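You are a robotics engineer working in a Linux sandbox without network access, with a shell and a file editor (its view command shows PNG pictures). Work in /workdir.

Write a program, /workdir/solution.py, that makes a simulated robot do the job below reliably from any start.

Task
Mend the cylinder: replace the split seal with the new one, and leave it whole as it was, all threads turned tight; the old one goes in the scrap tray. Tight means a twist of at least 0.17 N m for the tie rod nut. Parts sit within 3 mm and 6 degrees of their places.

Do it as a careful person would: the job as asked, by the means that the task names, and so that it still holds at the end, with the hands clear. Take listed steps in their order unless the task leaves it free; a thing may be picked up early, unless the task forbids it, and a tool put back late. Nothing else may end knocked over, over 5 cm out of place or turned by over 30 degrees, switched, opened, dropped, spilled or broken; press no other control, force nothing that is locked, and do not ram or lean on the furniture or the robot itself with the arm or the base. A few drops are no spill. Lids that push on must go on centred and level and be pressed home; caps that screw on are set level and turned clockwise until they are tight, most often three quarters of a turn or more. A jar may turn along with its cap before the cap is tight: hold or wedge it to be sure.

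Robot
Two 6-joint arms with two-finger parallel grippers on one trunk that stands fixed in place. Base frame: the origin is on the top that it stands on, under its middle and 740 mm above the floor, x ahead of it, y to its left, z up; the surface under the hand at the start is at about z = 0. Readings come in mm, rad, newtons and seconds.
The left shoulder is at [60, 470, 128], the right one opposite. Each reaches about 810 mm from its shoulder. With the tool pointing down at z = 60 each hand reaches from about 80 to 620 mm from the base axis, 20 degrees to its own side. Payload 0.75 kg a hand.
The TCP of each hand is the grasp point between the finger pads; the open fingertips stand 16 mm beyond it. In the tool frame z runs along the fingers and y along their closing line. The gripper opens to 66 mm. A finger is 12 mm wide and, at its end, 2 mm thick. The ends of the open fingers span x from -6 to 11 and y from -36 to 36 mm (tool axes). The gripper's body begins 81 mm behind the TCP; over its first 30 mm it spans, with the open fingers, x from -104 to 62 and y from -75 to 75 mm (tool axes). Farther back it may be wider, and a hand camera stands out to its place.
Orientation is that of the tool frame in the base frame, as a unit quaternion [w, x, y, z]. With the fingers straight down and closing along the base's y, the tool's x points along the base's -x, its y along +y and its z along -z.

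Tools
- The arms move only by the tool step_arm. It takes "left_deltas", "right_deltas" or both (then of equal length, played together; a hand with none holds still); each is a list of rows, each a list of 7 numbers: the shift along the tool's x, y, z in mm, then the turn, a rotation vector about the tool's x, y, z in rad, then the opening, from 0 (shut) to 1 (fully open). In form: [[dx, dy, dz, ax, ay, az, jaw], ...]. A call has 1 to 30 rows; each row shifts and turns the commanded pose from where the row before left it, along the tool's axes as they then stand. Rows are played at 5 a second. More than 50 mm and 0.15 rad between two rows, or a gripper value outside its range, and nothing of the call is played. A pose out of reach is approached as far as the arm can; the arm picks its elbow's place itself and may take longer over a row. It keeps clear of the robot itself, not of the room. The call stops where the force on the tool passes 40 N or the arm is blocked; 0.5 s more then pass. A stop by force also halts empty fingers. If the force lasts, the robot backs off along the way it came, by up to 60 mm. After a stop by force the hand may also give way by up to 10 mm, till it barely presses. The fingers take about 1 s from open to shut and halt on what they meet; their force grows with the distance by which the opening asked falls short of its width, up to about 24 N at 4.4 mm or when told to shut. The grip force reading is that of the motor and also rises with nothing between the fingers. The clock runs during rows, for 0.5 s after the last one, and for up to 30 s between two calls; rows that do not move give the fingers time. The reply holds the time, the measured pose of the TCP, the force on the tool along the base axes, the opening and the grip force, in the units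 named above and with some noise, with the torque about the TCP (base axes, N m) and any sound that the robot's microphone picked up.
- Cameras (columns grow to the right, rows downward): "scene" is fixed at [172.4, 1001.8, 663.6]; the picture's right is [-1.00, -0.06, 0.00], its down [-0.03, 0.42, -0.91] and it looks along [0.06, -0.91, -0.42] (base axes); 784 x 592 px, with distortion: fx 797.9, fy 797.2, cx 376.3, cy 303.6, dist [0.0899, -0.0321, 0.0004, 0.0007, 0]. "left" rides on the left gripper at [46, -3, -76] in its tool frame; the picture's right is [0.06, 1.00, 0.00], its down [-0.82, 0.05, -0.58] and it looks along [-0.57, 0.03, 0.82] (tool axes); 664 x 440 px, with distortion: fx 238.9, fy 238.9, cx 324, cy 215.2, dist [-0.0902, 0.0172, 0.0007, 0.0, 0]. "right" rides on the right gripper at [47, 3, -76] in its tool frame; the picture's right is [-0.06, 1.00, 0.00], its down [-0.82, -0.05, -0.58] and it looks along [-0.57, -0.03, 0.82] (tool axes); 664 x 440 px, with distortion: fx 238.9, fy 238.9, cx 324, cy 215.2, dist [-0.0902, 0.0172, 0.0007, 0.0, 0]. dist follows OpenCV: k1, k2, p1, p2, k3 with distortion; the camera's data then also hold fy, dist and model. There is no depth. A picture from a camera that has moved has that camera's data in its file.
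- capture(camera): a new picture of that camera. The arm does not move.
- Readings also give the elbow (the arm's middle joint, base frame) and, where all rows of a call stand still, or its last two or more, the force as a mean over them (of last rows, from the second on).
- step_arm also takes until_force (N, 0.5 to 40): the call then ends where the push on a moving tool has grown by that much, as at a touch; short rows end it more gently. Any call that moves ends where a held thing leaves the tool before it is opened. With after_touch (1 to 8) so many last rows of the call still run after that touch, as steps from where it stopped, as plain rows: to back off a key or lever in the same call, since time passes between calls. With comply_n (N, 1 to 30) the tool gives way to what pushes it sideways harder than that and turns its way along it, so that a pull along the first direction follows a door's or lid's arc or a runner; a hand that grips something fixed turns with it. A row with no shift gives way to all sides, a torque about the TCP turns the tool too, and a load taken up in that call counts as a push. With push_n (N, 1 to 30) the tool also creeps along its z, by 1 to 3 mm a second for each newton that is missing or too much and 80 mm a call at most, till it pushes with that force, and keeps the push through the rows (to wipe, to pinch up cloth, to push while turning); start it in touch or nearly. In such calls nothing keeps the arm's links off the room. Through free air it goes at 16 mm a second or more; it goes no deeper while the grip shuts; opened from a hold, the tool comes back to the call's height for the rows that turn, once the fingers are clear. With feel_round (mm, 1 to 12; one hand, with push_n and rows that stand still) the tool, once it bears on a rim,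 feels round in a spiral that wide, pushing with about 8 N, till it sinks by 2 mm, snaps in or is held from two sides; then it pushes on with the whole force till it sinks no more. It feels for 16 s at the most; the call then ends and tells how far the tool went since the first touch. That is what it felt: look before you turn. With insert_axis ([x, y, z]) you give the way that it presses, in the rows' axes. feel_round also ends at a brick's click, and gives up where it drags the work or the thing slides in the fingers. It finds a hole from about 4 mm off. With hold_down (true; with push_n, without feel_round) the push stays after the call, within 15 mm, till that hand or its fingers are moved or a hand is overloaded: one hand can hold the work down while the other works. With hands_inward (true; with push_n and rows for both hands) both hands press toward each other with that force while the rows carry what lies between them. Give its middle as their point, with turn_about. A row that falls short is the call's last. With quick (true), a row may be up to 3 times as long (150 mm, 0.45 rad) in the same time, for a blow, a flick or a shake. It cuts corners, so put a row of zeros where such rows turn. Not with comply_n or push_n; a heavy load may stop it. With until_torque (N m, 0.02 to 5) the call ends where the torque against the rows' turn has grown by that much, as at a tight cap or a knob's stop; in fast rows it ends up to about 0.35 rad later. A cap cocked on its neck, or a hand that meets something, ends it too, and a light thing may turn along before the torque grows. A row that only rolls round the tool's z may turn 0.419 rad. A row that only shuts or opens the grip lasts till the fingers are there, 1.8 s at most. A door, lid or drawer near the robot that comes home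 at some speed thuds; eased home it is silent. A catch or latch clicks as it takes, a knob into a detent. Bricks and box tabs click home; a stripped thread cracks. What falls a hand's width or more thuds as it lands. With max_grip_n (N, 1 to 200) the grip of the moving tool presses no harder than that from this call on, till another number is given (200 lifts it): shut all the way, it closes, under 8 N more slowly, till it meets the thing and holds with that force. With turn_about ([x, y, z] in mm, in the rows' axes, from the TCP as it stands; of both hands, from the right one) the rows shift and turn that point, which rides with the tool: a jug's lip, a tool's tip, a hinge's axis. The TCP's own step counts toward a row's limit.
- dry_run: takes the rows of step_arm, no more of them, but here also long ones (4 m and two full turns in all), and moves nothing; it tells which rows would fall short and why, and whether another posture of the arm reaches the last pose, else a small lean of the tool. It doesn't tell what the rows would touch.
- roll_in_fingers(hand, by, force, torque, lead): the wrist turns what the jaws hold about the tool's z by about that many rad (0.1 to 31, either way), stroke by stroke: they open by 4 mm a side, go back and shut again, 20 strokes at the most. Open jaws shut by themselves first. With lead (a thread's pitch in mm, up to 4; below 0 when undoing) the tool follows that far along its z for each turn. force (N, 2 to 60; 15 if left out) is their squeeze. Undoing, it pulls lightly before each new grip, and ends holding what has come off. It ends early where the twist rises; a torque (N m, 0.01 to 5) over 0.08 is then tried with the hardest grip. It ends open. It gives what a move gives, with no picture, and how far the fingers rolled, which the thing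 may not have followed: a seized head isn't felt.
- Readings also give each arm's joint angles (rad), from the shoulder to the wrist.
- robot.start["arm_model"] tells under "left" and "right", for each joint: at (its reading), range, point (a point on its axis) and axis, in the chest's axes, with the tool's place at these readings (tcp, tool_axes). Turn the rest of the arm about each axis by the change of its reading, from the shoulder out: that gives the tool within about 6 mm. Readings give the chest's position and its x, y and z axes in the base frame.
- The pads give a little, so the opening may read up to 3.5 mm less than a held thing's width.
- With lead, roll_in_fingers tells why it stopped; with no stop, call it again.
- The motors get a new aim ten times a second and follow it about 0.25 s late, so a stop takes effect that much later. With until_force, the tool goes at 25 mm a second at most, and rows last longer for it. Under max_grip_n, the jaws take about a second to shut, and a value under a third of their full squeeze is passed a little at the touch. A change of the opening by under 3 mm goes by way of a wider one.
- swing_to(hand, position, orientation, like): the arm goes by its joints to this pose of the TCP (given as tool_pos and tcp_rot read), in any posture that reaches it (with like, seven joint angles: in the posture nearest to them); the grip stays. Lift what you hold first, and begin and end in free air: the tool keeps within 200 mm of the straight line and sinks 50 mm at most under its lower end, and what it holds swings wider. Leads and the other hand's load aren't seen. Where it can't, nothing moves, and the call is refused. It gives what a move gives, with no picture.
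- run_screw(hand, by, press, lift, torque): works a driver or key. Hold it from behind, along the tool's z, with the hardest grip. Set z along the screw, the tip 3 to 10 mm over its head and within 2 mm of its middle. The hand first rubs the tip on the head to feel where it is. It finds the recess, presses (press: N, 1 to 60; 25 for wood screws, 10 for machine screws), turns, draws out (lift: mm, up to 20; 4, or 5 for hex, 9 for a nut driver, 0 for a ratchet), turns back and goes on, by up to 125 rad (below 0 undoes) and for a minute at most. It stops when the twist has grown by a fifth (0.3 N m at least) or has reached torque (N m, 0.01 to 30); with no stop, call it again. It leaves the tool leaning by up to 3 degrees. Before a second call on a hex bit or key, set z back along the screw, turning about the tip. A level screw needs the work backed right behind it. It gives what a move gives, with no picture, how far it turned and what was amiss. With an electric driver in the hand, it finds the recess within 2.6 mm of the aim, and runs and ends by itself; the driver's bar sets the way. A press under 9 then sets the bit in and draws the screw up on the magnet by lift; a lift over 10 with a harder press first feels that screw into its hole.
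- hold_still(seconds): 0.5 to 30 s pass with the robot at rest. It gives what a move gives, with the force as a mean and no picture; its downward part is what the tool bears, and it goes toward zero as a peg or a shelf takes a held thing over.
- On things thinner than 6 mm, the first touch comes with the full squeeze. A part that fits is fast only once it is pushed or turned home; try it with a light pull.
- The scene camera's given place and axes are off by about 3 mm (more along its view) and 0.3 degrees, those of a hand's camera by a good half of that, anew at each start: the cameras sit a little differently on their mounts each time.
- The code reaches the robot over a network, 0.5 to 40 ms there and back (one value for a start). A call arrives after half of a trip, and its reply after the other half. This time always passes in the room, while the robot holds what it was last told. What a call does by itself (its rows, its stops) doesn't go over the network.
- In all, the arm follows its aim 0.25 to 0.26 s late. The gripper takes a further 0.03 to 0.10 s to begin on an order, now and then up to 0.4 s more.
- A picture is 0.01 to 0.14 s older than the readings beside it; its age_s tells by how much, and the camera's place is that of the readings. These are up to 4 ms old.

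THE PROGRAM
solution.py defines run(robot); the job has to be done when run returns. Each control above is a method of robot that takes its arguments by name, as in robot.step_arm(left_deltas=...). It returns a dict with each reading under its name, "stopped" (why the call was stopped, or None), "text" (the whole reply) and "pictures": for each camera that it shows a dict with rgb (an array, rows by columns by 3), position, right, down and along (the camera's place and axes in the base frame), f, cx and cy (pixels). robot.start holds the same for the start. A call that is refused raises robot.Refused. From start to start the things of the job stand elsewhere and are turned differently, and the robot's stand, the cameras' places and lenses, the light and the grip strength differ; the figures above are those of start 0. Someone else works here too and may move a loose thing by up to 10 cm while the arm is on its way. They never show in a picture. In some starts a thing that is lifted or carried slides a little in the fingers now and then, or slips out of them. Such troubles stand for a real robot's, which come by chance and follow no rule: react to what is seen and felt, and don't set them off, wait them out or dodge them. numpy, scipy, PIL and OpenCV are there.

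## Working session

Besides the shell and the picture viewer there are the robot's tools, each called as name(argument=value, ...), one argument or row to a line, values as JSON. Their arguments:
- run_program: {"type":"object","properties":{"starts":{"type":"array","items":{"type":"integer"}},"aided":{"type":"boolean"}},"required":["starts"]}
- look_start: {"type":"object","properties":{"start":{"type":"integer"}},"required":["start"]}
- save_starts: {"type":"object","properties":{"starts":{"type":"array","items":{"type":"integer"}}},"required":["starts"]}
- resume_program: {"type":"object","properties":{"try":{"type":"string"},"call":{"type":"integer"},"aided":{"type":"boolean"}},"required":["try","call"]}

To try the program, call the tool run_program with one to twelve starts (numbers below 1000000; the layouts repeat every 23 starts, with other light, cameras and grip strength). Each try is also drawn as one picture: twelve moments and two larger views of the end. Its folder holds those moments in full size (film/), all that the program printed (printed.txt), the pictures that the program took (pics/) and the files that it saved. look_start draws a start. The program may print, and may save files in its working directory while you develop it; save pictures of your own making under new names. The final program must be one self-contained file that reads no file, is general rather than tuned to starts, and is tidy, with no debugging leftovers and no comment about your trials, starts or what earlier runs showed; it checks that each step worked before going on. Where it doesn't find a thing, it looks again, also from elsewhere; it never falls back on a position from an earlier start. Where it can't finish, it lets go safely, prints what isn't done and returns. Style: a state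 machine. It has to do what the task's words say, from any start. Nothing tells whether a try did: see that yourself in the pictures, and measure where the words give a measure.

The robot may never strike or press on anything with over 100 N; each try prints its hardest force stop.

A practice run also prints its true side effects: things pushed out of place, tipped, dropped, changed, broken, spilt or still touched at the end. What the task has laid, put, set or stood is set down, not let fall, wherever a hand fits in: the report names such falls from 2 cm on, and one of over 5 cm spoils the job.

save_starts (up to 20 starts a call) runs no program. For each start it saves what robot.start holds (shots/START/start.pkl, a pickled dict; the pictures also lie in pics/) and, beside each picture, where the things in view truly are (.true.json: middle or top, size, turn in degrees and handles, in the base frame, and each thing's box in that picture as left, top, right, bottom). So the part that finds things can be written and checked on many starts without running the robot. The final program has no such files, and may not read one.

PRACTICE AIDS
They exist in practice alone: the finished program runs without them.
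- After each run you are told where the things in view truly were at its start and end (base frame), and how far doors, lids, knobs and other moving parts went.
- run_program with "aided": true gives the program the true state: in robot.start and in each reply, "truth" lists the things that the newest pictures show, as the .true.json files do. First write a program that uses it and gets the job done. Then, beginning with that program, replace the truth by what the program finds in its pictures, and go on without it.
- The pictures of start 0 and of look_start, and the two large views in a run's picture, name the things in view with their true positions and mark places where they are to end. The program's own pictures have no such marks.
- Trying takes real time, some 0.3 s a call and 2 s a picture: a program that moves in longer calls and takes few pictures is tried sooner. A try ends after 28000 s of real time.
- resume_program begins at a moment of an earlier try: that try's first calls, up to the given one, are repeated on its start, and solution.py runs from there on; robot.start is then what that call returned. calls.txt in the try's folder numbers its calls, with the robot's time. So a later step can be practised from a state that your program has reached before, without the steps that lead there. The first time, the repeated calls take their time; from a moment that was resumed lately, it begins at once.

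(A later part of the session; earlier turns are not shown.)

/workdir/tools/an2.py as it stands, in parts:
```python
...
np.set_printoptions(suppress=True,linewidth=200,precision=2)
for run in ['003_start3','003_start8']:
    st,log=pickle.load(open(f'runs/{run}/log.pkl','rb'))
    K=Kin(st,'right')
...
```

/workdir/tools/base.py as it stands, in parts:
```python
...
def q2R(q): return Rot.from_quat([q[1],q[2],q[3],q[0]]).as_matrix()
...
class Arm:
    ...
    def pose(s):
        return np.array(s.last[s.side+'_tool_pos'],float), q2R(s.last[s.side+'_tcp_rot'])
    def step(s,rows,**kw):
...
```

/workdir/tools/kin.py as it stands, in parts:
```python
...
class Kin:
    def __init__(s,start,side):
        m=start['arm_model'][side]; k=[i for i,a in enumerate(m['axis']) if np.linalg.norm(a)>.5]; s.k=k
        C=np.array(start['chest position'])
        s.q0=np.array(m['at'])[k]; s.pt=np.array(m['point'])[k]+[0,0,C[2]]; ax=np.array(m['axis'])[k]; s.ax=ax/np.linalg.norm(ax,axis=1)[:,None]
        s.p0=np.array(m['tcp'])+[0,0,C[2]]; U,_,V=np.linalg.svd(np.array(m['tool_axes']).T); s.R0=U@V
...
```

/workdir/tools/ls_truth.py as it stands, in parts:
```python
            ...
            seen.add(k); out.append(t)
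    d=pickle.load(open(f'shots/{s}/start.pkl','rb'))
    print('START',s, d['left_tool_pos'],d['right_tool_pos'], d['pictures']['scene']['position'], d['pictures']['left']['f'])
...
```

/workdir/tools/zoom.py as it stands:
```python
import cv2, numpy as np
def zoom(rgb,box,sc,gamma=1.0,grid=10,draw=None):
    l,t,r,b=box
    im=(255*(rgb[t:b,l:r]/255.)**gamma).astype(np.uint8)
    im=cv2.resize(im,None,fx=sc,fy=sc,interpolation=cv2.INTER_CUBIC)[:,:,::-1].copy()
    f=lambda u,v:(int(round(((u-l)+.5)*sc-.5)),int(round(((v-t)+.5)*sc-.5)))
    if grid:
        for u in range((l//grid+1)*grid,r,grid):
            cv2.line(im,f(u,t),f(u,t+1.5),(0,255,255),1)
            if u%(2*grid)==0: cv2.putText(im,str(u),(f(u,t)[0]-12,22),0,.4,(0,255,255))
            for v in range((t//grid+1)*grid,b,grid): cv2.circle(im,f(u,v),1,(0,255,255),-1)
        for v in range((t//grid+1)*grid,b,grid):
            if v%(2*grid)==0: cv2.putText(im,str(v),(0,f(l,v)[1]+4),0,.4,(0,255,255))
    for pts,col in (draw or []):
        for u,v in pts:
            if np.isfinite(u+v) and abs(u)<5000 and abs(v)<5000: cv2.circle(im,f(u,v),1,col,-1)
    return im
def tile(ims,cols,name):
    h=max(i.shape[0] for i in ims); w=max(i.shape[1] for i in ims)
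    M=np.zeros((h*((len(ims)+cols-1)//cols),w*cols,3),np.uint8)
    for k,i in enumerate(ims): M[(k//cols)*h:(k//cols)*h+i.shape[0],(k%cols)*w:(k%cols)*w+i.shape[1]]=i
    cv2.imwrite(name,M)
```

View /workdir/v/a.png

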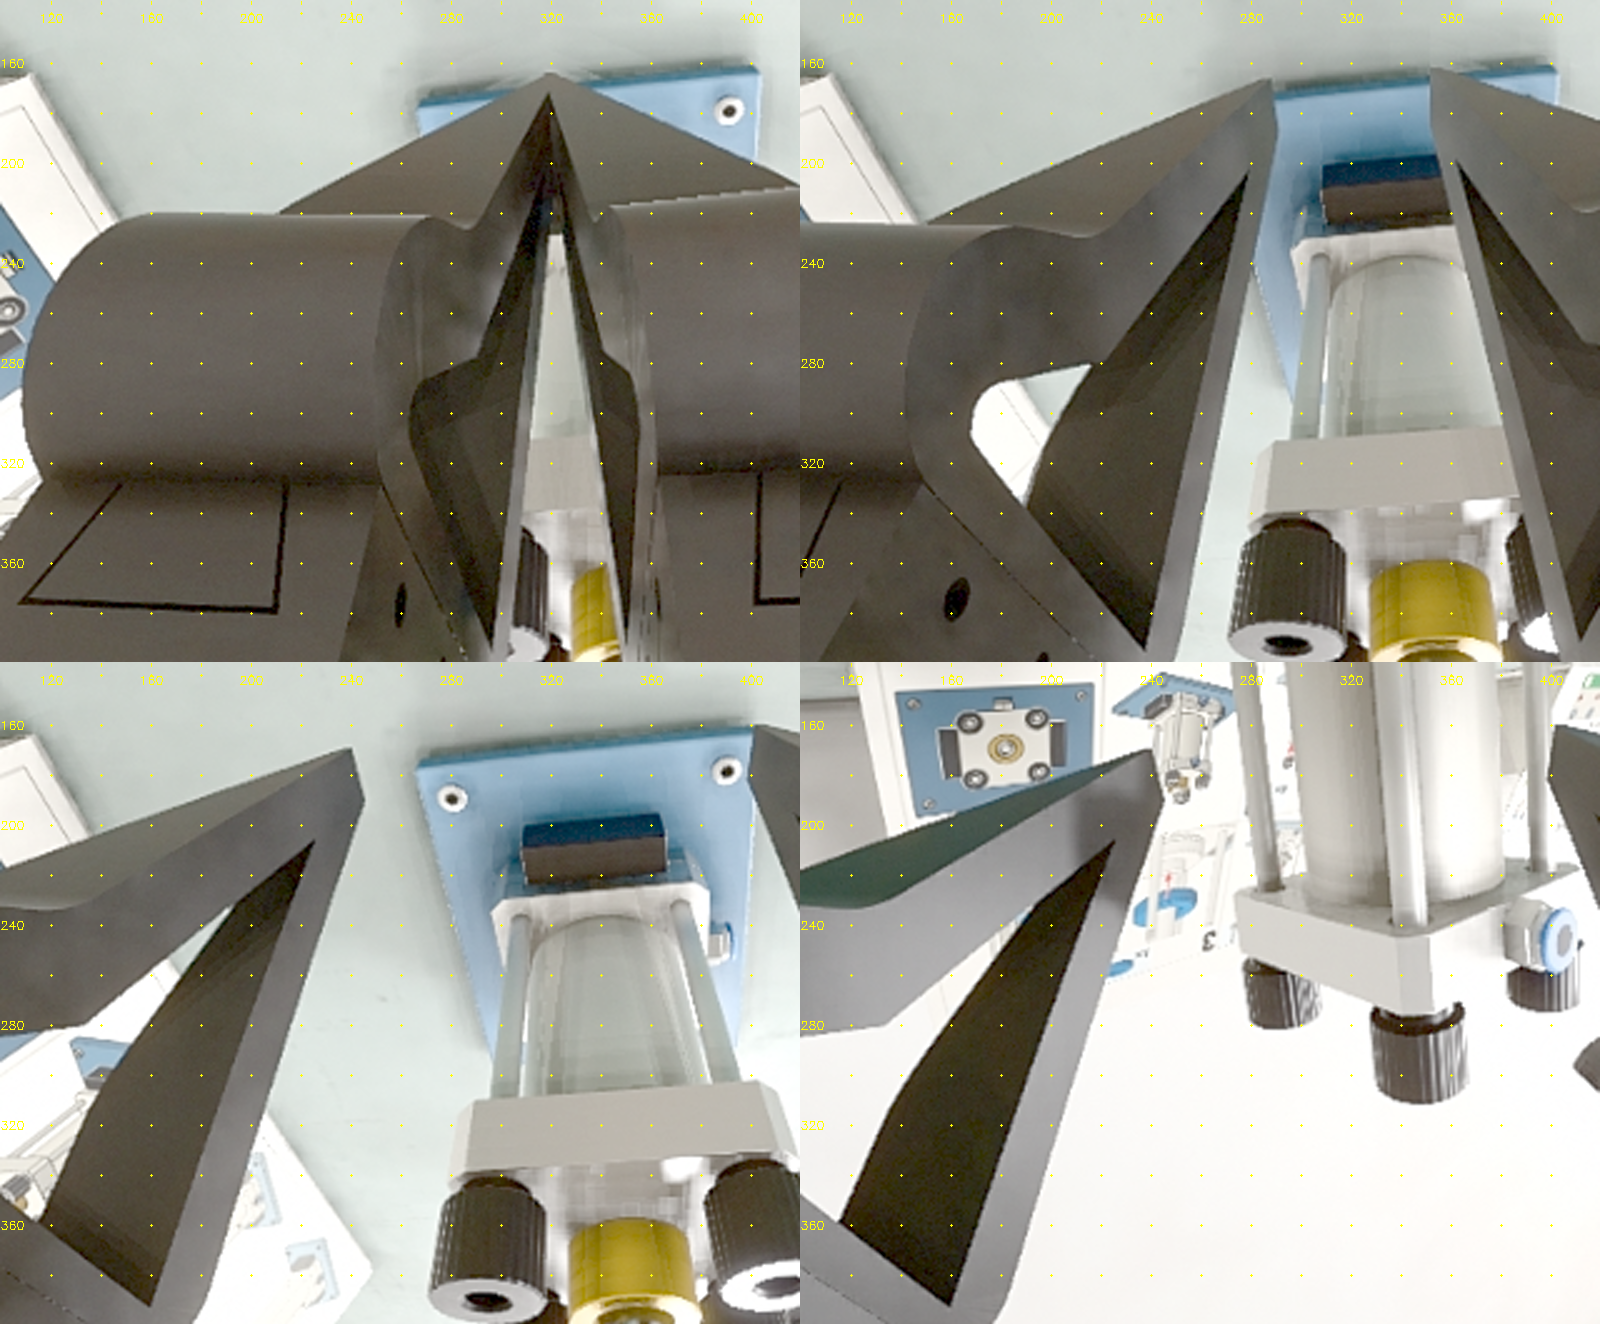

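```bash
mkdir -p /workdir/src; cd /workdir; cat > src/a_geometry.py <<'E'
import numpy as np
import cv2

# --------------------------------------------------------------------------------------
# Rigid motions: 4 x 4 matrices, millimetres and radians
# --------------------------------------------------------------------------------------

X, Y, Z = np.eye(3)


def rot(vector):
    return cv2.Rodrigues(np.asarray(vector, float))[0]


def rot_log(R):
    axis = np.array([R[2, 1] - R[1, 2], R[0, 2] - R[2, 0], R[1, 0] - R[0, 1]]) / 2
    sine, cosine = np.linalg.norm(axis), (np.trace(R) - 1) / 2
    if cosine < -0.99:
        return cv2.Rodrigues(np.ascontiguousarray(R))[0].ravel()
    return axis * (np.arctan2(sine, cosine) / sine if sine > 1e-12 else 1.0)


def pose(position=(0, 0, 0), R=None):
    T = np.eye(4)
    T[:3, 3] = position
    if R is not None:
        T[:3, :3] = R
    return T


def inv(T):
    return pose(-T[:3, :3].T @ T[:3, 3], T[:3, :3].T)


def apply(T, points):
    return np.asarray(points, float) @ T[:3, :3].T + T[:3, 3]


def nudged(T, step):
    """T shifted by step[:3] and turned about its own origin by step[3:], in the parent's axes."""
    return pose(T[:3, 3] + step[:3], rot(step[3:]) @ T[:3, :3])


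def difference(goal, T):
    """The step for which nudged(T, step) is goal."""
    return np.r_[goal[:3, 3] - T[:3, 3], rot_log(goal[:3, :3] @ T[:3, :3].T)]


def nearest_rotation(M):
    U, _, V = np.linalg.svd(M)
    return U @ np.diag([1, 1, np.linalg.det(U @ V)]) @ V


def unit(v):
    return v / np.maximum(np.linalg.norm(v, axis=-1, keepdims=True), 1e-12)
E
cat > src/b_vision.py <<'E'
# --------------------------------------------------------------------------------------
# Pictures, and solids whose outlines are fitted to them
# --------------------------------------------------------------------------------------

DARK, BLUE, YELLOW, ANY = range(4)      # how a solid differs from what lies beyond its edge


class View:
    """A picture with its lens, the camera's reported pose and its colour gradients."""

    def __init__(self, picture):
        self.rgb = np.asarray(picture["rgb"])
        self.height, self.width = self.rgb.shape[:2]
        self.focal = np.array([picture["f"], picture.get("fy", picture["f"])], float)
        self.centre = np.array([picture["cx"], picture["cy"]], float)
        self.dist = np.asarray(picture.get("dist", np.zeros(5)), float)
        axes = np.column_stack([picture["right"], picture["down"], picture["along"]])
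        self.reported = pose(picture["position"], nearest_rotation(axes))
        self.camera = self.reported
        self.hidden = np.zeros((self.height, self.width), np.uint8)
        smooth = cv2.GaussianBlur(self.rgb.astype(np.float32), (0, 0), 0.7)
        red, green, blue = cv2.split(smooth)
        self.grey = (red + green + blue) / 3
        level = cv2.GaussianBlur(self.grey, (0, 0), 4) + 25
        layers = cv2.merge([self.grey, blue - red, green - (red + blue) / 2])
        self.slopes = [cv2.Sobel(layers, cv2.CV_32F, *d, scale=1 / 8) / level[..., None]
                       for d in ((1, 0), (0, 1))]

    def pixels(self, points):
        """Pixels of points given in the camera's frame."""
        flat = points[..., :2] / np.maximum(points[..., 2:], 1e-3)
        x, y = flat[..., 0], flat[..., 1]
        k1, k2, p1, p2, k3 = self.dist
        rr = np.minimum(x * x + y * y, 9)
        radial = 1 + rr * (k1 + rr * (k2 + rr * k3))
        bent = np.stack([x * radial + 2 * p1 * x * y + p2 * (rr + 2 * x * x),
                         y * radial + p1 * (rr + 2 * y * y) + 2 * p2 * x * y], -1)
        return bent * self.focal + self.centre

    def project(self, points):
        return self.pixels(apply(inv(self.camera), points))

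    def rays(self, pixels):
        matrix = np.array([[self.focal[0], 0, self.centre[0]], [0, self.focal[1], self.centre[1]], [0, 0, 1]])
        flat = cv2.undistortPointsIter(np.asarray(pixels, float).reshape(-1, 1, 2), matrix, self.dist,
                                       None, None, (cv2.TERM_CRITERIA_COUNT, 20, 0)).reshape(-1, 2)
        return unit(np.c_[flat, np.ones(len(flat))]) @ self.camera[:3, :3].T

    def on_level(self, pixels, z):
        """Where the rays through these pixels meet the level plane at height z."""
        rays, eye = self.rays(pixels), self.camera[:3, 3]
        return eye + rays * ((z - eye[2]) / np.minimum(rays[:, 2], -1e-3))[:, None]

    def shows(self, pixels, border=3):
        u, v = np.round(pixels).astype(int).T
        inside = (u >= border) & (v >= border) & (u < self.width - border) & (v < self.height - border)
        return inside & (self.hidden[v.clip(0, self.height - 1), u.clip(0, self.width - 1)] == 0)

    def edge_strength(self, pixels, normals, kinds):
        """How well the picture at pixels[i, j] shows an edge of kinds[i] that faces along normals[i]."""
        grid = np.ascontiguousarray(pixels, np.float32)
        du, dv = (cv2.remap(s, grid, None, cv2.INTER_LINEAR) for s in self.slopes)
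        across = du * normals[:, 0, None, None] + dv * normals[:, 1, None, None]
        along = dv * normals[:, 0, None, None] - du * normals[:, 1, None, None]
        kinds = kinds[:, None]

        def by_kind(slope):
            return np.select([kinds == DARK, kinds == BLUE, kinds == YELLOW],
                             [slope[..., 0], -slope[..., 1], slope[..., 1]], np.linalg.norm(slope, axis=-1))
        return np.maximum(by_kind(across) - 0.7 * abs(by_kind(along)), 0)


def edge_points(points, tangents, outward, kind):
    """Rows of: point, tangent, a direction that leads off the solid, kind."""
    points = np.asarray(points, float).reshape(-1, 3)
    rows = np.empty((len(points), 10))
    rows[:, :3], rows[:, 3:6], rows[:, 6:9], rows[:, 9] = points, tangents, outward, kind
    return rows


def line_points(a, b, spacing, outward, kind):
    a, b = np.asarray(a, float), np.asarray(b, float)
    count = max(1, int(np.linalg.norm(b - a) / spacing))
    return edge_points(a + np.outer((np.arange(count) + 0.5) / count, b - a), unit(b - a), outward, kind)


def slab(eye, ways, normal, offset, enter, leave):
    """Narrows the stretches (enter, leave) of the rays eye + t ways to the side normal . x <= offset."""
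    rate = ways @ normal
    t = (offset - eye @ normal) / np.where(abs(rate) < 1e-9, 1e-9, rate)
    return np.where(rate < 0, np.maximum(enter, t), enter), np.where(rate >= 0, np.minimum(leave, t), leave)


class Round:
    """An upright cylinder, perhaps bored. edges: t(op rim), b(ottom rim), s(ides), c(reases), h(ole)."""

    def __init__(self, radius, low, high, kind=ANY, edges="tbs", at=(0, 0), bore=0):
        self.radius, self.low, self.high, self.kind, self.edges = radius, low, high, kind, edges
        self.at, self.bore = np.array([*at, 0.0]), bore

    def outline(self, eye, spacing):
        eye = eye - self.at
        rows = [np.empty((0, 10))]
        count = int(np.clip(2 * np.pi * self.radius / spacing, 12, 90))
        angles = np.arange(count) * 2 * np.pi / count
        radial = np.c_[np.cos(angles), np.sin(angles), np.zeros(count)]
        around = np.cross(Z, radial)
        facing = radial @ eye > self.radius
        for letter, z, up in (("t", self.high, 1), ("b", self.low, -1)):
            if letter in self.edges:
                cap_seen = up * (eye[2] - z) > 0
                ring = edge_points(radial * self.radius + z * Z, around, radial + up * Z, self.kind)
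                rows.append(ring[facing != cap_seen])
                if "c" in self.edges and cap_seen:
                    ring[:, 9] = ANY
                    rows.append(ring[facing])
        if "h" in self.edges and eye[2] > self.high:
            rows.append(edge_points(radial * self.bore + self.high * Z, around, -radial, ANY))
        reach = np.hypot(*eye[:2])
        if "s" in self.edges and reach > self.radius:
            for sign in (-1, 1):
                side = rot(Z * sign * np.arccos(self.radius / reach)) @ np.array([*eye[:2] / reach, 0])
                foot = side * self.radius
                rows.append(line_points(foot + self.low * Z, foot + self.high * Z, spacing, side, self.kind))
        rows = np.vstack(rows)
        rows[:, :3] += self.at
        return rows

    def crossing(self, eye, ways):
        eye = eye - self.at
        a, b = np.maximum((ways[:, :2] ** 2).sum(1), 1e-12), ways[:, :2] @ eye[:2]

        def within(radius):
            root = np.sqrt(np.maximum(b * b - a * (eye[:2] @ eye[:2] - radius ** 2), 0))
            return (-b - root) / a, (-b + root) / a
        enter, leave = within(self.radius)
        enter, leave = slab(eye, ways, Z, self.high, enter, leave)
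        enter, leave = slab(eye, ways, -Z, -self.low, enter, leave)
        if self.bore:
            first, last = within(self.bore)
            enter = np.where((first <= enter) & (enter < last), last, enter)
        return enter, leave


class Prism:
    """An upright prism over a convex polygon (anticlockwise). edges as for Round."""

    def __init__(self, corners, low, high, kind=ANY, edges="tbs"):
        self.corners = np.c_[np.asarray(corners, float), np.zeros(len(corners))]
        self.low, self.high, self.kind, self.edges = low, high, kind, edges
        self.normals = unit(np.cross(np.roll(self.corners, -1, 0) - self.corners, Z))

    def outline(self, eye, spacing):
        rows = [np.empty((0, 10))]
        facing = ((eye - self.corners) * self.normals).sum(1) > 0
        for i, (a, b) in enumerate(zip(self.corners, np.roll(self.corners, -1, 0))):
            for letter, z, up in (("t", self.high, 1), ("b", self.low, -1)):
                cap_seen = up * (eye[2] - z) > 0
                crease = facing[i] and cap_seen
                if letter in self.edges and (facing[i] != cap_seen or crease and "c" in self.edges):
                    rows.append(line_points(a + z * Z, b + z * Z, spacing, self.normals[i] + up * Z,
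                                            ANY if crease else self.kind))
            if "s" in self.edges and facing[i] != facing[i - 1]:
                rows.append(line_points(a + self.low * Z, a + self.high * Z, spacing,
                                        self.normals[i] + self.normals[i - 1], self.kind))
        return np.vstack(rows)

    def crossing(self, eye, ways):
        span = slab(eye, ways, Z, self.high, np.full(len(ways), -1e9), np.full(len(ways), 1e9))
        span = slab(eye, ways, -Z, -self.low, *span)
        for corner, normal in zip(self.corners, self.normals):
            span = slab(eye, ways, normal, corner @ normal, *span)
        return span


def covered(eye, points, bodies):
    """Which points lie behind one of the bodies, each a pair of solids and pose."""
    hidden = np.zeros(len(points), bool)
    lengths = np.linalg.norm(points - eye, axis=1)
    for solids, T in bodies:
        local_eye, ways = apply(inv(T), eye), unit(points - eye) @ T[:3, :3]
        for solid in solids:
            enter, leave = solid.crossing(local_eye, ways)
            hidden |= np.minimum(leave, lengths) - np.maximum(enter, 0) > 0.6
    return hidden


def visible_edges(view, solids, T, others):
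    """The edge points of a body that the view shows, as rows in the frame of its pose T."""
    eye = view.camera[:3, 3]
    local_eye = apply(inv(T), eye)
    spacing = np.linalg.norm(local_eye) * 3.0 / view.focal[0]
    rows = np.vstack([solid.outline(local_eye, spacing) for solid in solids])
    points = apply(T, rows[:, :3])
    in_camera = apply(inv(view.camera), points)
    keep = (in_camera[:, 2] > 15) & view.shows(view.pixels(in_camera))
    rows, points = rows[keep], points[keep]
    return rows[~covered(eye, points, [(solids, T), *others])]


def edge_pixels(view, rows, T):
    """Pixels of edge points, and the edges' outward normals in the picture."""
    to_camera = inv(view.camera) @ T
    here, ahead, outside = (view.pixels(apply(to_camera, rows[:, :3] + offset))
                            for offset in (0, 0.2 * rows[:, 3:6], 0.2 * rows[:, 6:9]))
    normals = unit(ahead - here)[:, ::-1] * [1, -1]
    return here, normals * np.where(((outside - here) * normals).sum(1) < 0, -1, 1)[:, None]


def saturate(strength):
    return strength / (strength + 0.05)


def best_shift(view, rows, T, reach):
    """The shift in the picture that lays the edges best on the picture's, and its score."""
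    rows = rows[::max(1, len(rows) // 250)]
    here, normals = edge_pixels(view, rows, T)
    steps = np.arange(-reach, reach + 0.1, 1.5)
    shifts = np.stack(np.meshgrid(steps, steps), -1).reshape(-1, 2)
    scores = saturate(view.edge_strength(here[:, None] + shifts, normals, rows[:, 9])).mean(0)
    scores *= 1 - 0.15 * (shifts ** 2).sum(1) / reach ** 2
    return shifts[scores.argmax()], scores.max()


def match_edges(view, rows, T, reach):
    """For each edge point: its pixel, its normal, the distance to the picture's edge and a weight."""
    here, normals = edge_pixels(view, rows, T)
    offsets = np.arange(-reach - 0.5, reach + 0.6, 0.5)
    line = here[:, None] + normals[:, None] * offsets[:, None]
    sideways = normals[:, None, ::-1] * [1, -1]
    profile = sum(view.edge_strength(line + k * sideways, normals, rows[:, 9]) for k in (-1, 0, 1)) / 3
    middle = profile[:, 1:-1]
    peaks = (middle >= profile[:, :-2]) & (middle > profile[:, 2:])
    merit = peaks * np.sqrt(middle) * np.exp(-0.8 * (offsets[1:-1] / reach) ** 2)
    index, best = np.arange(len(rows)), merit.argmax(1) + 1
    before, peak, after = (profile[index, best + k] for k in (-1, 0, 1))
    distance = offsets[best] + 0.25 * ((before - after) / np.minimum(before - 2 * peak + after, -1e-9)).clip(-1, 1)
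    return here, normals, distance, (merit.max(1) > 0) * saturate(peak) ** 2


def pixel_jacobian(view, rows, T, here):
    """How the points' pixels move with a nudge of T."""
    to_camera = inv(view.camera)
    sizes = np.array([0.1] * 3 + [0.001] * 3)
    return np.stack([(view.pixels(apply(to_camera @ nudged(T, step), rows[:, :3])) - here) / size
                     for step, size in zip(np.diag(sizes), sizes)], -1)


class Fit:
    """The pose of a body as its outline in one or more views tells it.

    guess and spread (three lengths, three angles) say what is known beforehand; the search reaches
    as many pixels from the guess. support is the share of the outline that the pictures confirm."""

    def __init__(self, views, solids, guess, spread, others=(), search=0, start=None):
        self.views, self.solids, self.others = views, solids, others
        self.guess, self.prior = guess, np.diag(np.asarray(spread, float) ** -2.0)
        self.pose = guess if start is None else start
        self.support, self.count, self.information = 0.0, 0, self.prior
        if search:
            self.shift(search)
        for reach in (5, 4, 3, 2, 2):
            self.refine(reach)

    def advance(self, J, residuals, weights):
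        information = (J.T * weights) @ J + self.prior
        pull = J.T @ (weights * residuals) + self.prior @ difference(self.guess, self.pose)
        return np.linalg.solve(information, pull), information

    def shift(self, reach):
        view = self.views[-1]
        rows = visible_edges(view, self.solids, self.pose, self.others)
        if len(rows) >= 8:
            shift, _ = best_shift(view, rows, self.pose, reach)
            J = pixel_jacobian(view, rows, self.pose, edge_pixels(view, rows, self.pose)[0]).reshape(-1, 6)
            step, _ = self.advance(J, np.tile(shift, len(rows)), np.full(len(J), 4 / len(rows)))
            self.pose = nudged(self.pose, step)

    def refine(self, reach):
        parts = []
        for view in self.views:
            rows = visible_edges(view, self.solids, self.pose, self.others)
            if len(rows):
                here, normals, distance, weight = match_edges(view, rows, self.pose, reach)
                J = (pixel_jacobian(view, rows, self.pose, here) * normals[..., None]).sum(1)
                parts.append(np.c_[J, distance, weight])
        if not parts:
            self.support, self.count = 0.0, 0
            return
        parts = np.vstack(parts)
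        J, distance, weight = parts[:, :6], parts[:, 6], parts[:, 7]
        step = np.zeros(6)
        for scale in np.linspace(0.5, 0.25, 5) * reach:
            trust = weight / (1 + ((distance - J @ step) / scale) ** 2) ** 1.5
            step, self.information = self.advance(J, distance, trust)
        self.pose = nudged(self.pose, step)
        self.count = len(parts)
        self.support = float(np.mean((abs(distance - J @ step) < 1.0) & (weight > 0.06)))

    @property
    def doubt(self):
        return np.sqrt(np.diag(np.linalg.inv(self.information)))
E
cat > tools/vis.py <<'E'
import sys,pickle,glob,os
sys.path.insert(0,'/workdir/tools')
for f in ['a_geometry','b_vision']: exec(open(f'/workdir/src/{f}.py').read())
from zoom import *
np.set_printoptions(suppress=True,linewidth=200,precision=2)
E
cat > tools/cal1.py <<'E'
from vis import *
import time
C=[(28,28),(-28,28),(-28,-28),(28,-28)]
nuts=[Round(11,135,154,DARK,'tbs',at=c) for c in C]+[Round(15,132,149,YELLOW)]
out={}
for run,cy in (('003_start3',0),('003_start8',-100)):
    st,log=pickle.load(open(f'runs/{run}/log.pkl','rb'))
    P=[e[1] for e in log if e[0]=='pic']
    ims=[]
    for i,p in enumerate(P[:22]):
        v=View(p); t=time.time()
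        S=[Round(s.radius,s.low-143,s.high-143,s.kind,at=s.at[:2]) for s in nuts]
        f=Fit([v],S,pose([243,cy,143]),[10,10,10,.03,.03,.05],search=30)
        print(i,difference(f.pose,f.guess)*[1,1,1,57.3,57.3,57.3],'%.2f'%f.support,f.count,'%.2f'%(time.time()-t))
        out[run,i]=f.pose
        if i in (1,7,13,18):
            rows=visible_edges(v,S,f.pose,[]); ims.append(zoom(v.rgb,(200,0,500,260) if i<18 else (200,140,500,400),2.6,.7,20,[(edge_pixels(v,rows,f.pose)[0],(0,0,255))]))
    tile(ims,2,f'v/{run}.png')
    break
E
python3 tools/cal1.py
```

```text
0 [-5.03  5.81  3.76  1.86 -0.18  3.19] 0.89 250 0.56
1 [-5.13  2.7   2.15  1.49  0.43  3.14] 0.81 295 0.47
2 [-5.71  5.87  3.1   1.57  0.45  3.07] 0.81 297 0.26
3 [-4.28  5.66  4.01  1.78  0.54  3.35] 0.89 245 0.25
4 [-3.82  3.31  2.72  1.56  0.32  3.2 ] 0.83 302 0.27
5 [-3.68  6.84  2.18  1.8   0.02  3.11] 0.80 292 0.29
6 [-3.91  6.81  3.35  1.85  0.24  3.47] 0.92 240 0.26
7 [-3.61  4.72  2.39  1.56  0.33  3.17] 0.73 281 0.40
8 [-4.06  7.38  3.06  1.79  0.37  3.23] 0.87 302 0.31
9 [-4.3   7.71  3.34  1.9   0.06  3.51] 0.89 244 0.23
10 [-4.4   5.58  2.34  1.64  0.25  3.1 ] 0.78 291 0.29
11 [-4.52  8.42  3.    1.68  0.49  3.19] 0.84 328 0.37
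12 [-3.78  6.19  3.25  1.65 -0.05  3.03] 0.83 244 0.21
13 [-3.66  3.58  2.98  1.63  0.51  3.28] 0.67 303 0.22
14 [-4.    6.49  3.18  1.06  0.41  3.16] 0.83 307 0.38
15 [-5.97  5.15  3.55  1.57  0.28  3.08] 0.93 240 0.20
16 [-5.77  3.44  2.88  1.28  0.48  3.14] 0.92 258 0.21
17 [-6.05  5.92  2.88  1.68  0.24  3.18] 0.87 308 0.29
18 [-9.1   6.83  5.27  1.98  0.41  3.62] 0.91 194 0.20
19 [-8.2   4.34  5.69  1.53  1.37  2.86] 0.58 226 0.27
20 [-9.68  5.43  6.24  1.77  0.29  2.59] 0.56 209 0.20
21 [-7.7   1.36  5.36  2.89  1.99  3.01] 0.52 204 0.25
```

View /workdir/v/003_start3.png

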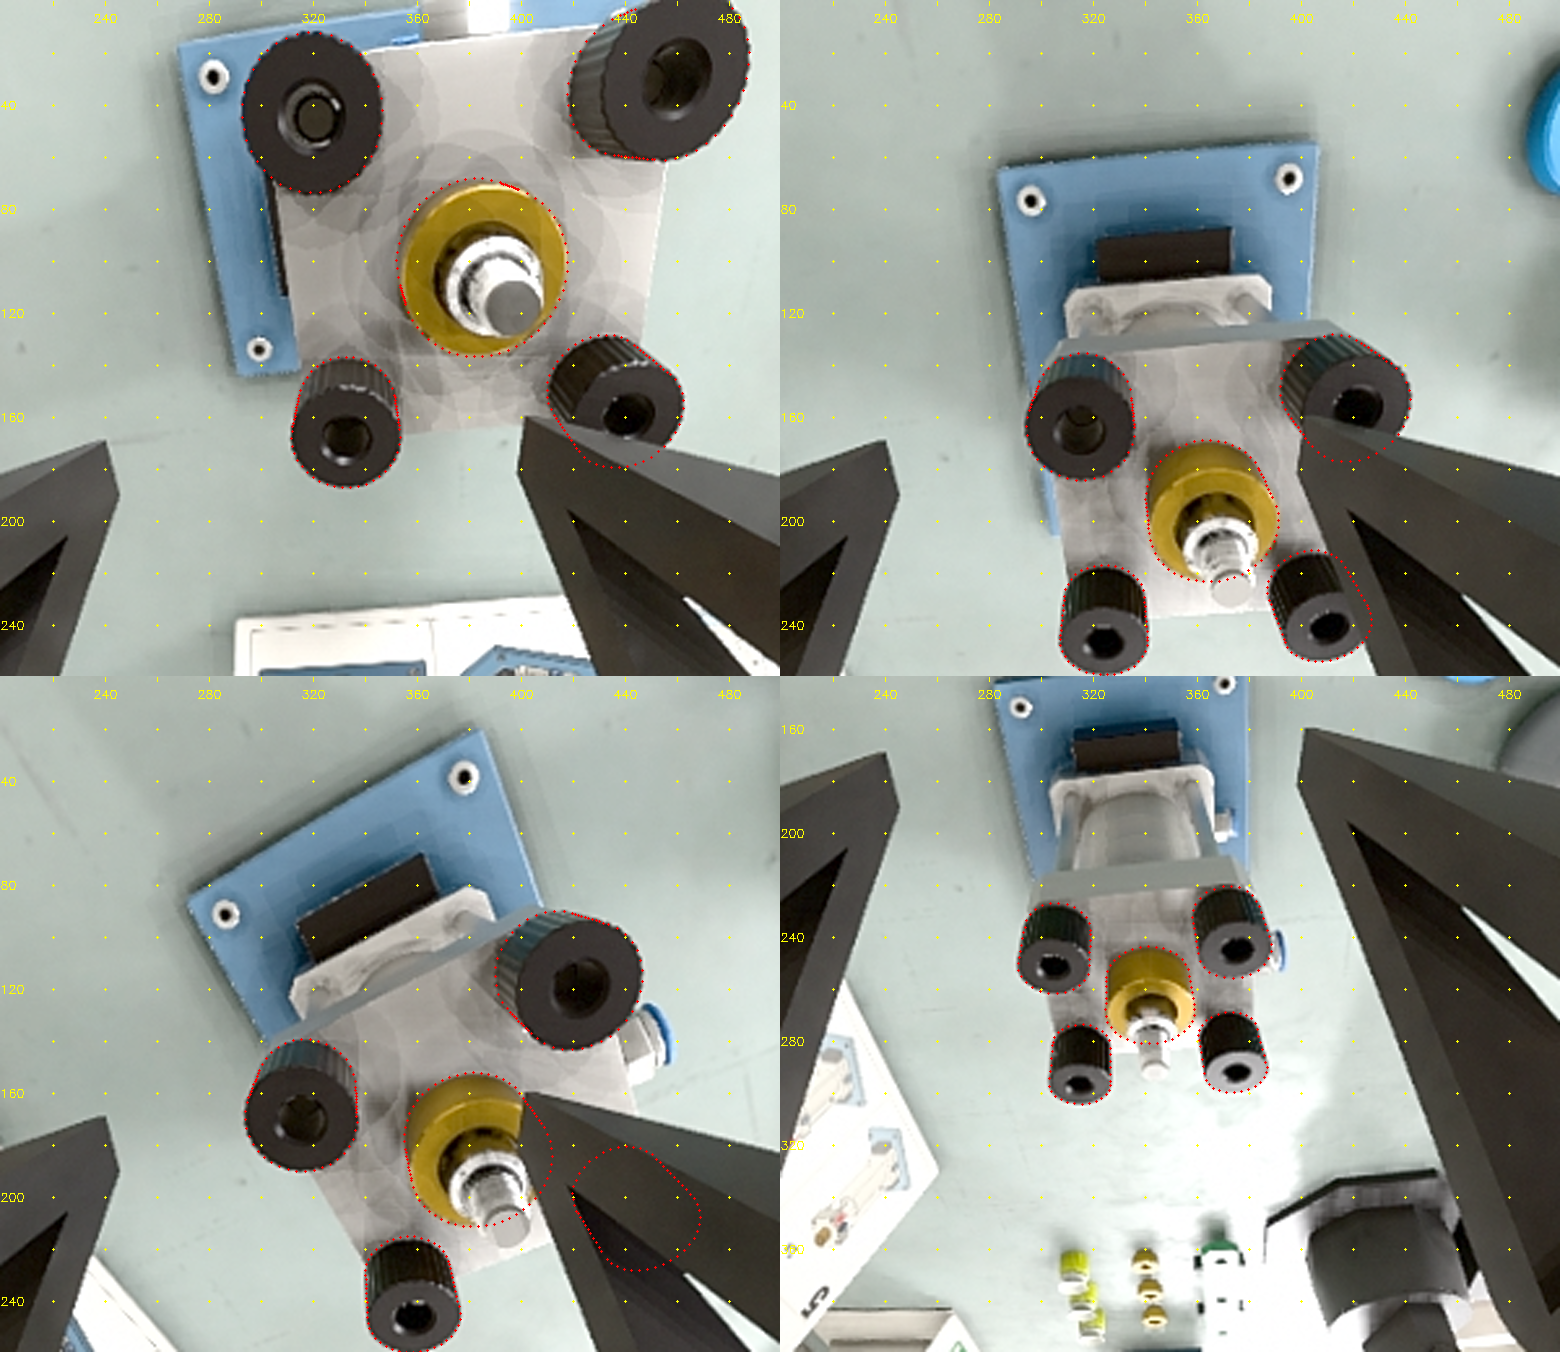

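```bash
cd /workdir; cat > tools/cal_finger.py <<'E'
from vis import *
from scipy.optimize import least_squares
from base import q2R
def toolpose(r,side='right'): return pose(r[side+'_tool_pos'],q2R(r[side+'_tcp_rot']))
data=[]  # (key, view, width)
for run,key in (('003_start3',3),('003_start8',8)):
    st,log=pickle.load(open(f'runs/{run}/log.pkl','rb')); k=0
    for i,e in enumerate(log):
        if e[0]=='pic':
            if k in (3,9,22,23,24,25,26,27,30): data.append((('right',key),View(e[1]),log[i-1][3]['right_width'],toolpose(log[i-1][3])))
            k+=1
for s in range(12):
    st=pickle.load(open(f'shots/{s}/start.pkl','rb'))
    for side in ('right','left'): data.append(((side,s),View(st['pictures'][side]),st[side+'_width'],toolpose(st,side)))
mount={}
for side in ('right','left'):
    Ms=[inv(T)@v.reported for k,v,w,T in data if k[0]==side]
    mount[side]=pose(np.mean([M[:3,3] for M in Ms],0),nearest_rotation(sum(M[:3,:3] for M in Ms)))
    print(side,mount[side].round(4).tolist(),np.std([M[:3,3] for M in Ms],0))
keys=sorted({d[0] for d in data})
v=data[0][1]; v.camera=mount['right']
def onface(uv,y):
    r=v.rays([uv])[0]; e=v.camera[:3,3]; return e+r*(y-e[1])/r[1]
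print([onface(p,-33) for p in [(245,162),(248,183),(185,380)]])
# shape: ridge far(x,t), tip outer (x,t,z), A(x,z), B(x,z), F(x)
def segs(s):
    E=[s[0],s[1],-35];P=[s[2],s[3],s[4]];A=[s[5],0,s[6]];B=[s[7],0,s[8]];F=[s[9],0,-45]
    return [(E,P,(1,1,1)),(A,B,(0,-1,1)),(B,F,(-1,-1,0))]
s0=np.array([19,22,5.5,1.5,16,5.5,16,-5,16,-14.])
N=[30,6,40]
def rows_of(s,w):
    R=[]
    for sg in (-1,1):
        for (a,b,o),n in zip(segs(s),N):
            a=np.array(a,float);b=np.array(b,float); m=np.array([1,sg,1]); off=np.array([0,sg*w/2,0])
            t=np.linspace(.1,.9,n) if n<10 else np.linspace(.04,.96,n)
            R.append(edge_points((a+np.outer(t,b-a))*m+off,unit((b-a)*m),np.array(o)*m,DARK))
    return np.vstack(R)
x=np.r_[s0,np.zeros(6*len(keys))]
def cam(x,k): return nudged(mount[k[0]],x[10+6*keys.index(k):][:6]*[1,1,1,.01,.01,.01])
I=np.eye(4)
for reach in (12,12,8,5,3,2):
    obs=[]
    for k,v,w,T in data:
        v.camera=cam(x,k); rows=rows_of(x[:10],w); here,n,d,wt=match_edges(v,rows,I,reach)
        if w<20: wt[36:76]=0; wt[112:]=0; wt[30:36]=0; wt[106:112]=0
        obs.append((here+n*d[:,None],n,np.sqrt(wt)))
    def res(x):
        r=[]
        for (k,v,w,T),(uv,n,wt) in zip(data,obs):
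            v.camera=cam(x,k); r.append(((v.project(rows_of(x[:10],w)[:,:3])-uv)*n).sum(1)*wt)
        pr=(x[10:].reshape(-1,6)/[1.7,1.7,1.7,.2,.2,.2]).ravel()*1.0
        return np.concatenate(r+[pr,(x[[4,6,8]]-x[6])*1,(x[:10]-s0)*.01])
    o=least_squares(res,x,loss='soft_l1',f_scale=max(.3,reach/8),max_nfev=4); x=o.x
    print(reach,x[:10],np.median(abs(o.fun)))
print(np.c_[[k[1] for k in keys],x[10:].reshape(-1,6)][12:])
ims=[]
for i in (2,4,7,20):
    k,v,w,T=data[i]; v.camera=cam(x,k); ims.append(zoom(v.rgb,(100,140,540,400),1.7,.5,0,[(v.project(rows_of(x[:10],w)[:,:3]),(0,0,255))]))
tile(ims,2,'v/a.png')
pickle.dump((mount,{k:cam(x,k) for k in keys},x[:10]),open('v/finger.pkl','wb'))
E
time python3 tools/cal_finger.py
```

```text
right [[-0.0588, -0.8167, -0.574, 46.1854], [0.9983, -0.048, -0.034, 3.1601], [0.0002, -0.575, 0.8182, -76.1459], [0.0, 0.0, 0.0, 1.0]] [0.4  0.37 0.17]
left [[0.0604, -0.8164, -0.5744, 46.281], [0.9982, 0.0493, 0.0348, -2.9111], [-0.0001, -0.5754, 0.8179, -76.4341], [0.0, 0.0, 0.0, 1.0]] [0.24 0.36 0.21]
[array([  8.87, -33.  ,  19.58]), array([  0.15, -33.  ,  16.87]), array([-13.37, -33.  , -55.66])]
12 [ 19.19  22.05   6.57   1.76  16.39   5.5   15.98  -4.09  15.83 -13.05] 1.4809693548032408
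12 [ 18.71  21.82   7.72   1.99  16.79   5.5   15.79  -1.26  15.12 -11.81] 0.7068256362795762
8 [ 18.6   21.83   7.36   1.91  16.68   5.5   15.78  -1.91  15.27 -12.15] 0.3409045271315028
5 [ 18.66  21.72   7.76   1.68  16.63   5.53  15.5   -1.68  15.43 -11.96] 0.2022494612357932
3 [ 18.66  21.72   7.76   1.68  16.63   5.53  15.5   -1.68  15.43 -11.96] 0.18773118579422318
2 [ 18.66  21.72   7.76   1.68  16.63   5.53  15.5   -1.68  15.43 -11.96] 0.17125350438715298
[[ 0.   -1.34 -0.32 -2.15 -0.34 -0.91  0.35]
 [ 1.   -1.27 -1.61 -1.69 -0.09 -0.43  0.21]
 [ 2.   -1.33 -1.45  1.69 -0.06  0.22  0.07]
 [ 3.   -0.12 -0.13  0.87 -0.84  0.28 -0.28]
 [ 4.    0.3  -0.97 -0.83 -0.14 -0.06  0.33]
 [ 5.   -0.32 -0.99 -0.8   0.05 -0.2  -0.03]
 [ 6.    2.07  1.15 -3.06 -0.54 -0.8   0.15]
 [ 7.   -1.4  -0.99  1.3  -0.07  0.02  0.11]
 [ 8.   -1.32 -0.79 -0.99 -0.52  0.17 -0.36]
 [ 9.    2.06 -0.38  0.05 -0.08  0.06 -0.17]
 [10.   -1.51 -1.58  2.62  0.36  0.2  -0.06]
 [11.    1.09  0.06 -2.41 -0.26 -0.27 -0.  ]]
real	1m13.610s
user	1m8.700s
sys	0m6.655s
```

View /workdir/v/a.png

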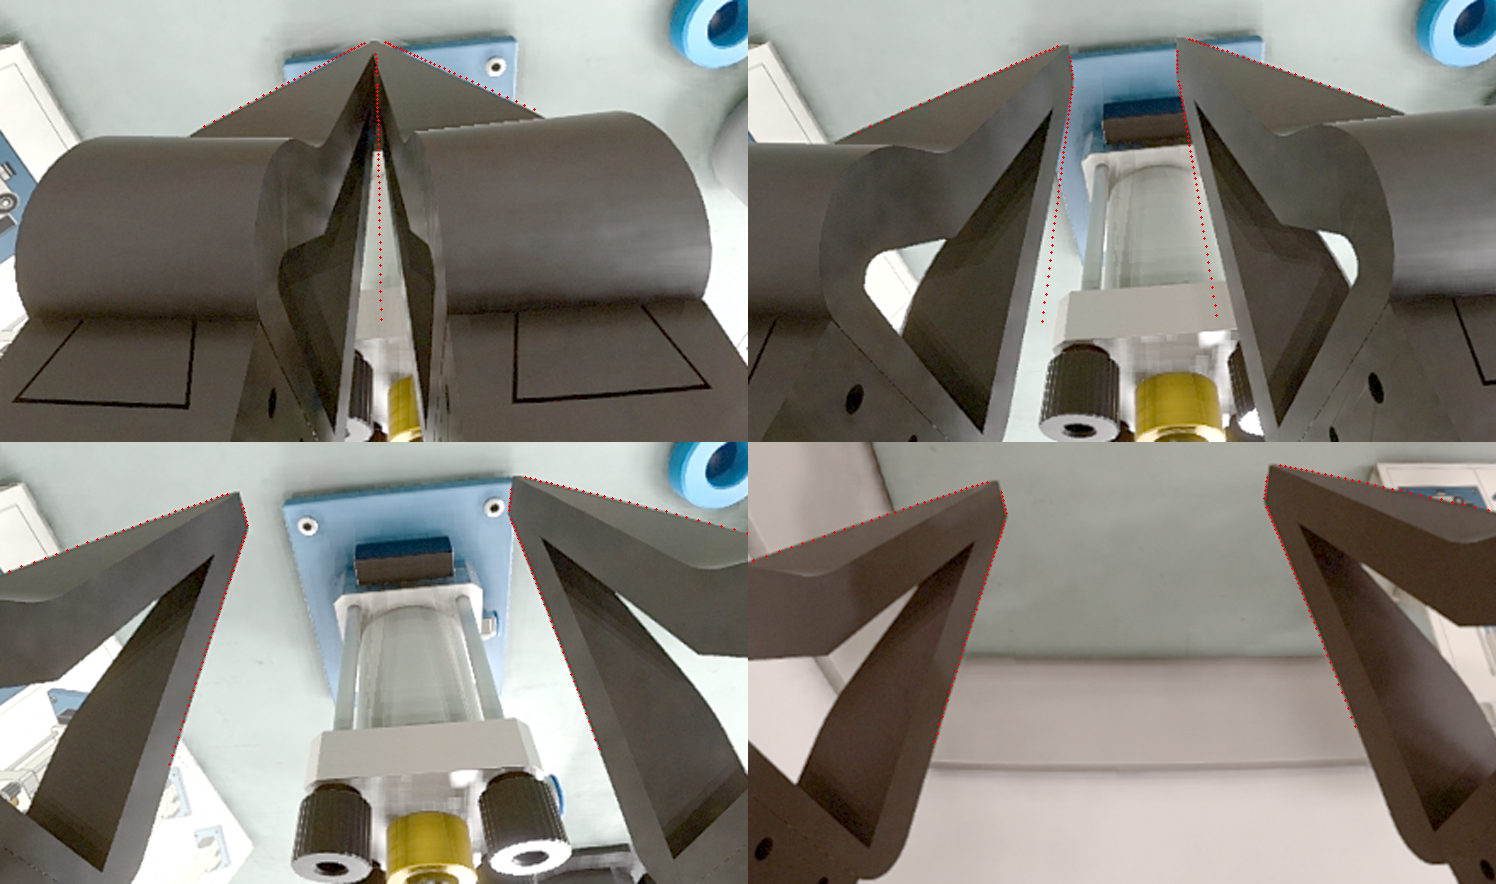

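```bash
cd /workdir; python3 - <<'E'
s=open('tools/cal_finger.py').read()
s=s.replace("A=[s[5],0,s[6]];B=[s[7],0,s[8]];F=[s[9],0,-45]","A=[s[5],s[10],s[6]];B=[s[7],s[11],s[8]];F=[s[9],s[12],-45]")
s=s.replace("s0=np.array([19,22,5.5,1.5,16,5.5,16,-5,16,-14.])","s0=np.array([18.6,21.7,7.7,1.7,16,7,16,-2,16,-15.,0,0,3])")
s=s.replace("x[10+6","x[13+6").replace("x[:10]","x[:13]").replace("x[10:]","x[13:]").replace("(x[[4,6,8]]-x[6])*1","(x[[4,6,8]]-x[6])*.3")
s=s.replace("o=least_squares(res,x,loss='soft_l1',f_scale=max(.3,reach/8),max_nfev=4); x=o.x\n    print(reach,x[:13],np.median(abs(o.fun)))",
"""r=res(x); J=np.stack([(res(x+e*.01)-r)/.01 for e in np.eye(len(x))],1); d=np.zeros(len(x)); npr=len(x)+3
    for it in range(10):
        w=1/(1+((r+J@d)/max(.3,reach/6))**2); w[-npr:]=1
        d=-np.linalg.solve((J.T*w)@J,J.T@(w*r))
    x=x+d
    print(reach,x[:13],np.median(abs(r+J@d)))""")
s=s.replace("(12,12,8,5,3,2)","(12,10,8,5,3,2,2)")
open('tools/cal_finger.py','w').write(s)
E
time python3 tools/cal_finger.py
```

```text
right [[-0.0588, -0.8167, -0.574, 46.1854], [0.9983, -0.048, -0.034, 3.1601], [0.0002, -0.575, 0.8182, -76.1459], [0.0, 0.0, 0.0, 1.0]] [0.4  0.37 0.17]
left [[0.0604, -0.8164, -0.5744, 46.281], [0.9982, 0.0493, 0.0348, -2.9111], [-0.0001, -0.5754, 0.8179, -76.4341], [0.0, 0.0, 0.0, 1.0]] [0.24 0.36 0.21]
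[array([  8.87, -33.  ,  19.58]), array([  0.15, -33.  ,  16.87]), array([-13.37, -33.  , -55.66])]
12 [ 18.8   22.4    8.44   1.23  15.72   5.38  15.71  -1.56  15.5  -21.62   0.02   0.06   5.34] 0.114387854002125
10 [ 18.8   22.39   8.43   1.56  15.49   7.    15.48  -1.41  15.53 -22.77  -0.05  -0.02   5.75] 0.10259436208812855
8 [ 18.78  22.47   8.39   1.24  15.9    8.06  15.89  -1.36  15.41 -22.84   0.12  -0.06   5.78] 0.10056058220237948
5 [ 18.74  22.62   8.48   1.36  15.5   -6.32  15.49  -1.26  15.21 -22.9   -0.04  -0.13   5.81] 0.10067136751227827
3 [ 18.62  23.07   8.87   2.31  13.47 -78.25  13.45  -1.32  15.16 -22.88   1.52  -0.1    5.8 ] 0.09618828320770177
2 [ 18.45  23.74   8.66   1.99  14.4   -5.28  14.39  -1.92  13.76 -22.82  -0.5    0.09   5.78] 0.08579849248313948
2 [ 18.46  23.69   8.88   2.55  13.23   4.57  13.21  -2.05  13.21 -22.87   2.15   0.1    5.8 ] 0.08866916445024273
[[ 0.   -1.18 -0.09 -2.17 -0.13 -0.08  0.19]
 [ 1.   -1.3  -1.64 -1.8  -0.01 -0.    0.08]
 [ 2.   -1.01 -1.33  2.01 -0.04  0.08  0.07]
 [ 3.    0.27  0.86  0.99 -0.08  0.14  0.14]
 [ 4.    0.63 -0.85 -0.92 -0.08  0.03  0.24]
 [ 5.   -0.07 -0.76 -0.76  0.15 -0.02 -0.07]
 [ 6.    2.8   1.9  -3.9  -0.01 -0.01  0.08]
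 [ 7.   -1.05 -0.53  1.35 -0.03  0.02  0.18]
 [ 8.   -1.04  0.04 -0.82  0.08  0.13 -0.01]
 [ 9.    2.58  0.06  0.09  0.06 -0.03  0.01]
 [10.   -1.15 -1.75  2.92  0.05 -0.07  0.01]
 [11.    1.44  0.57 -2.86 -0.02 -0.02  0.1 ]]
real	0m51.558s
user	0m47.742s
sys	0m4.605s
```

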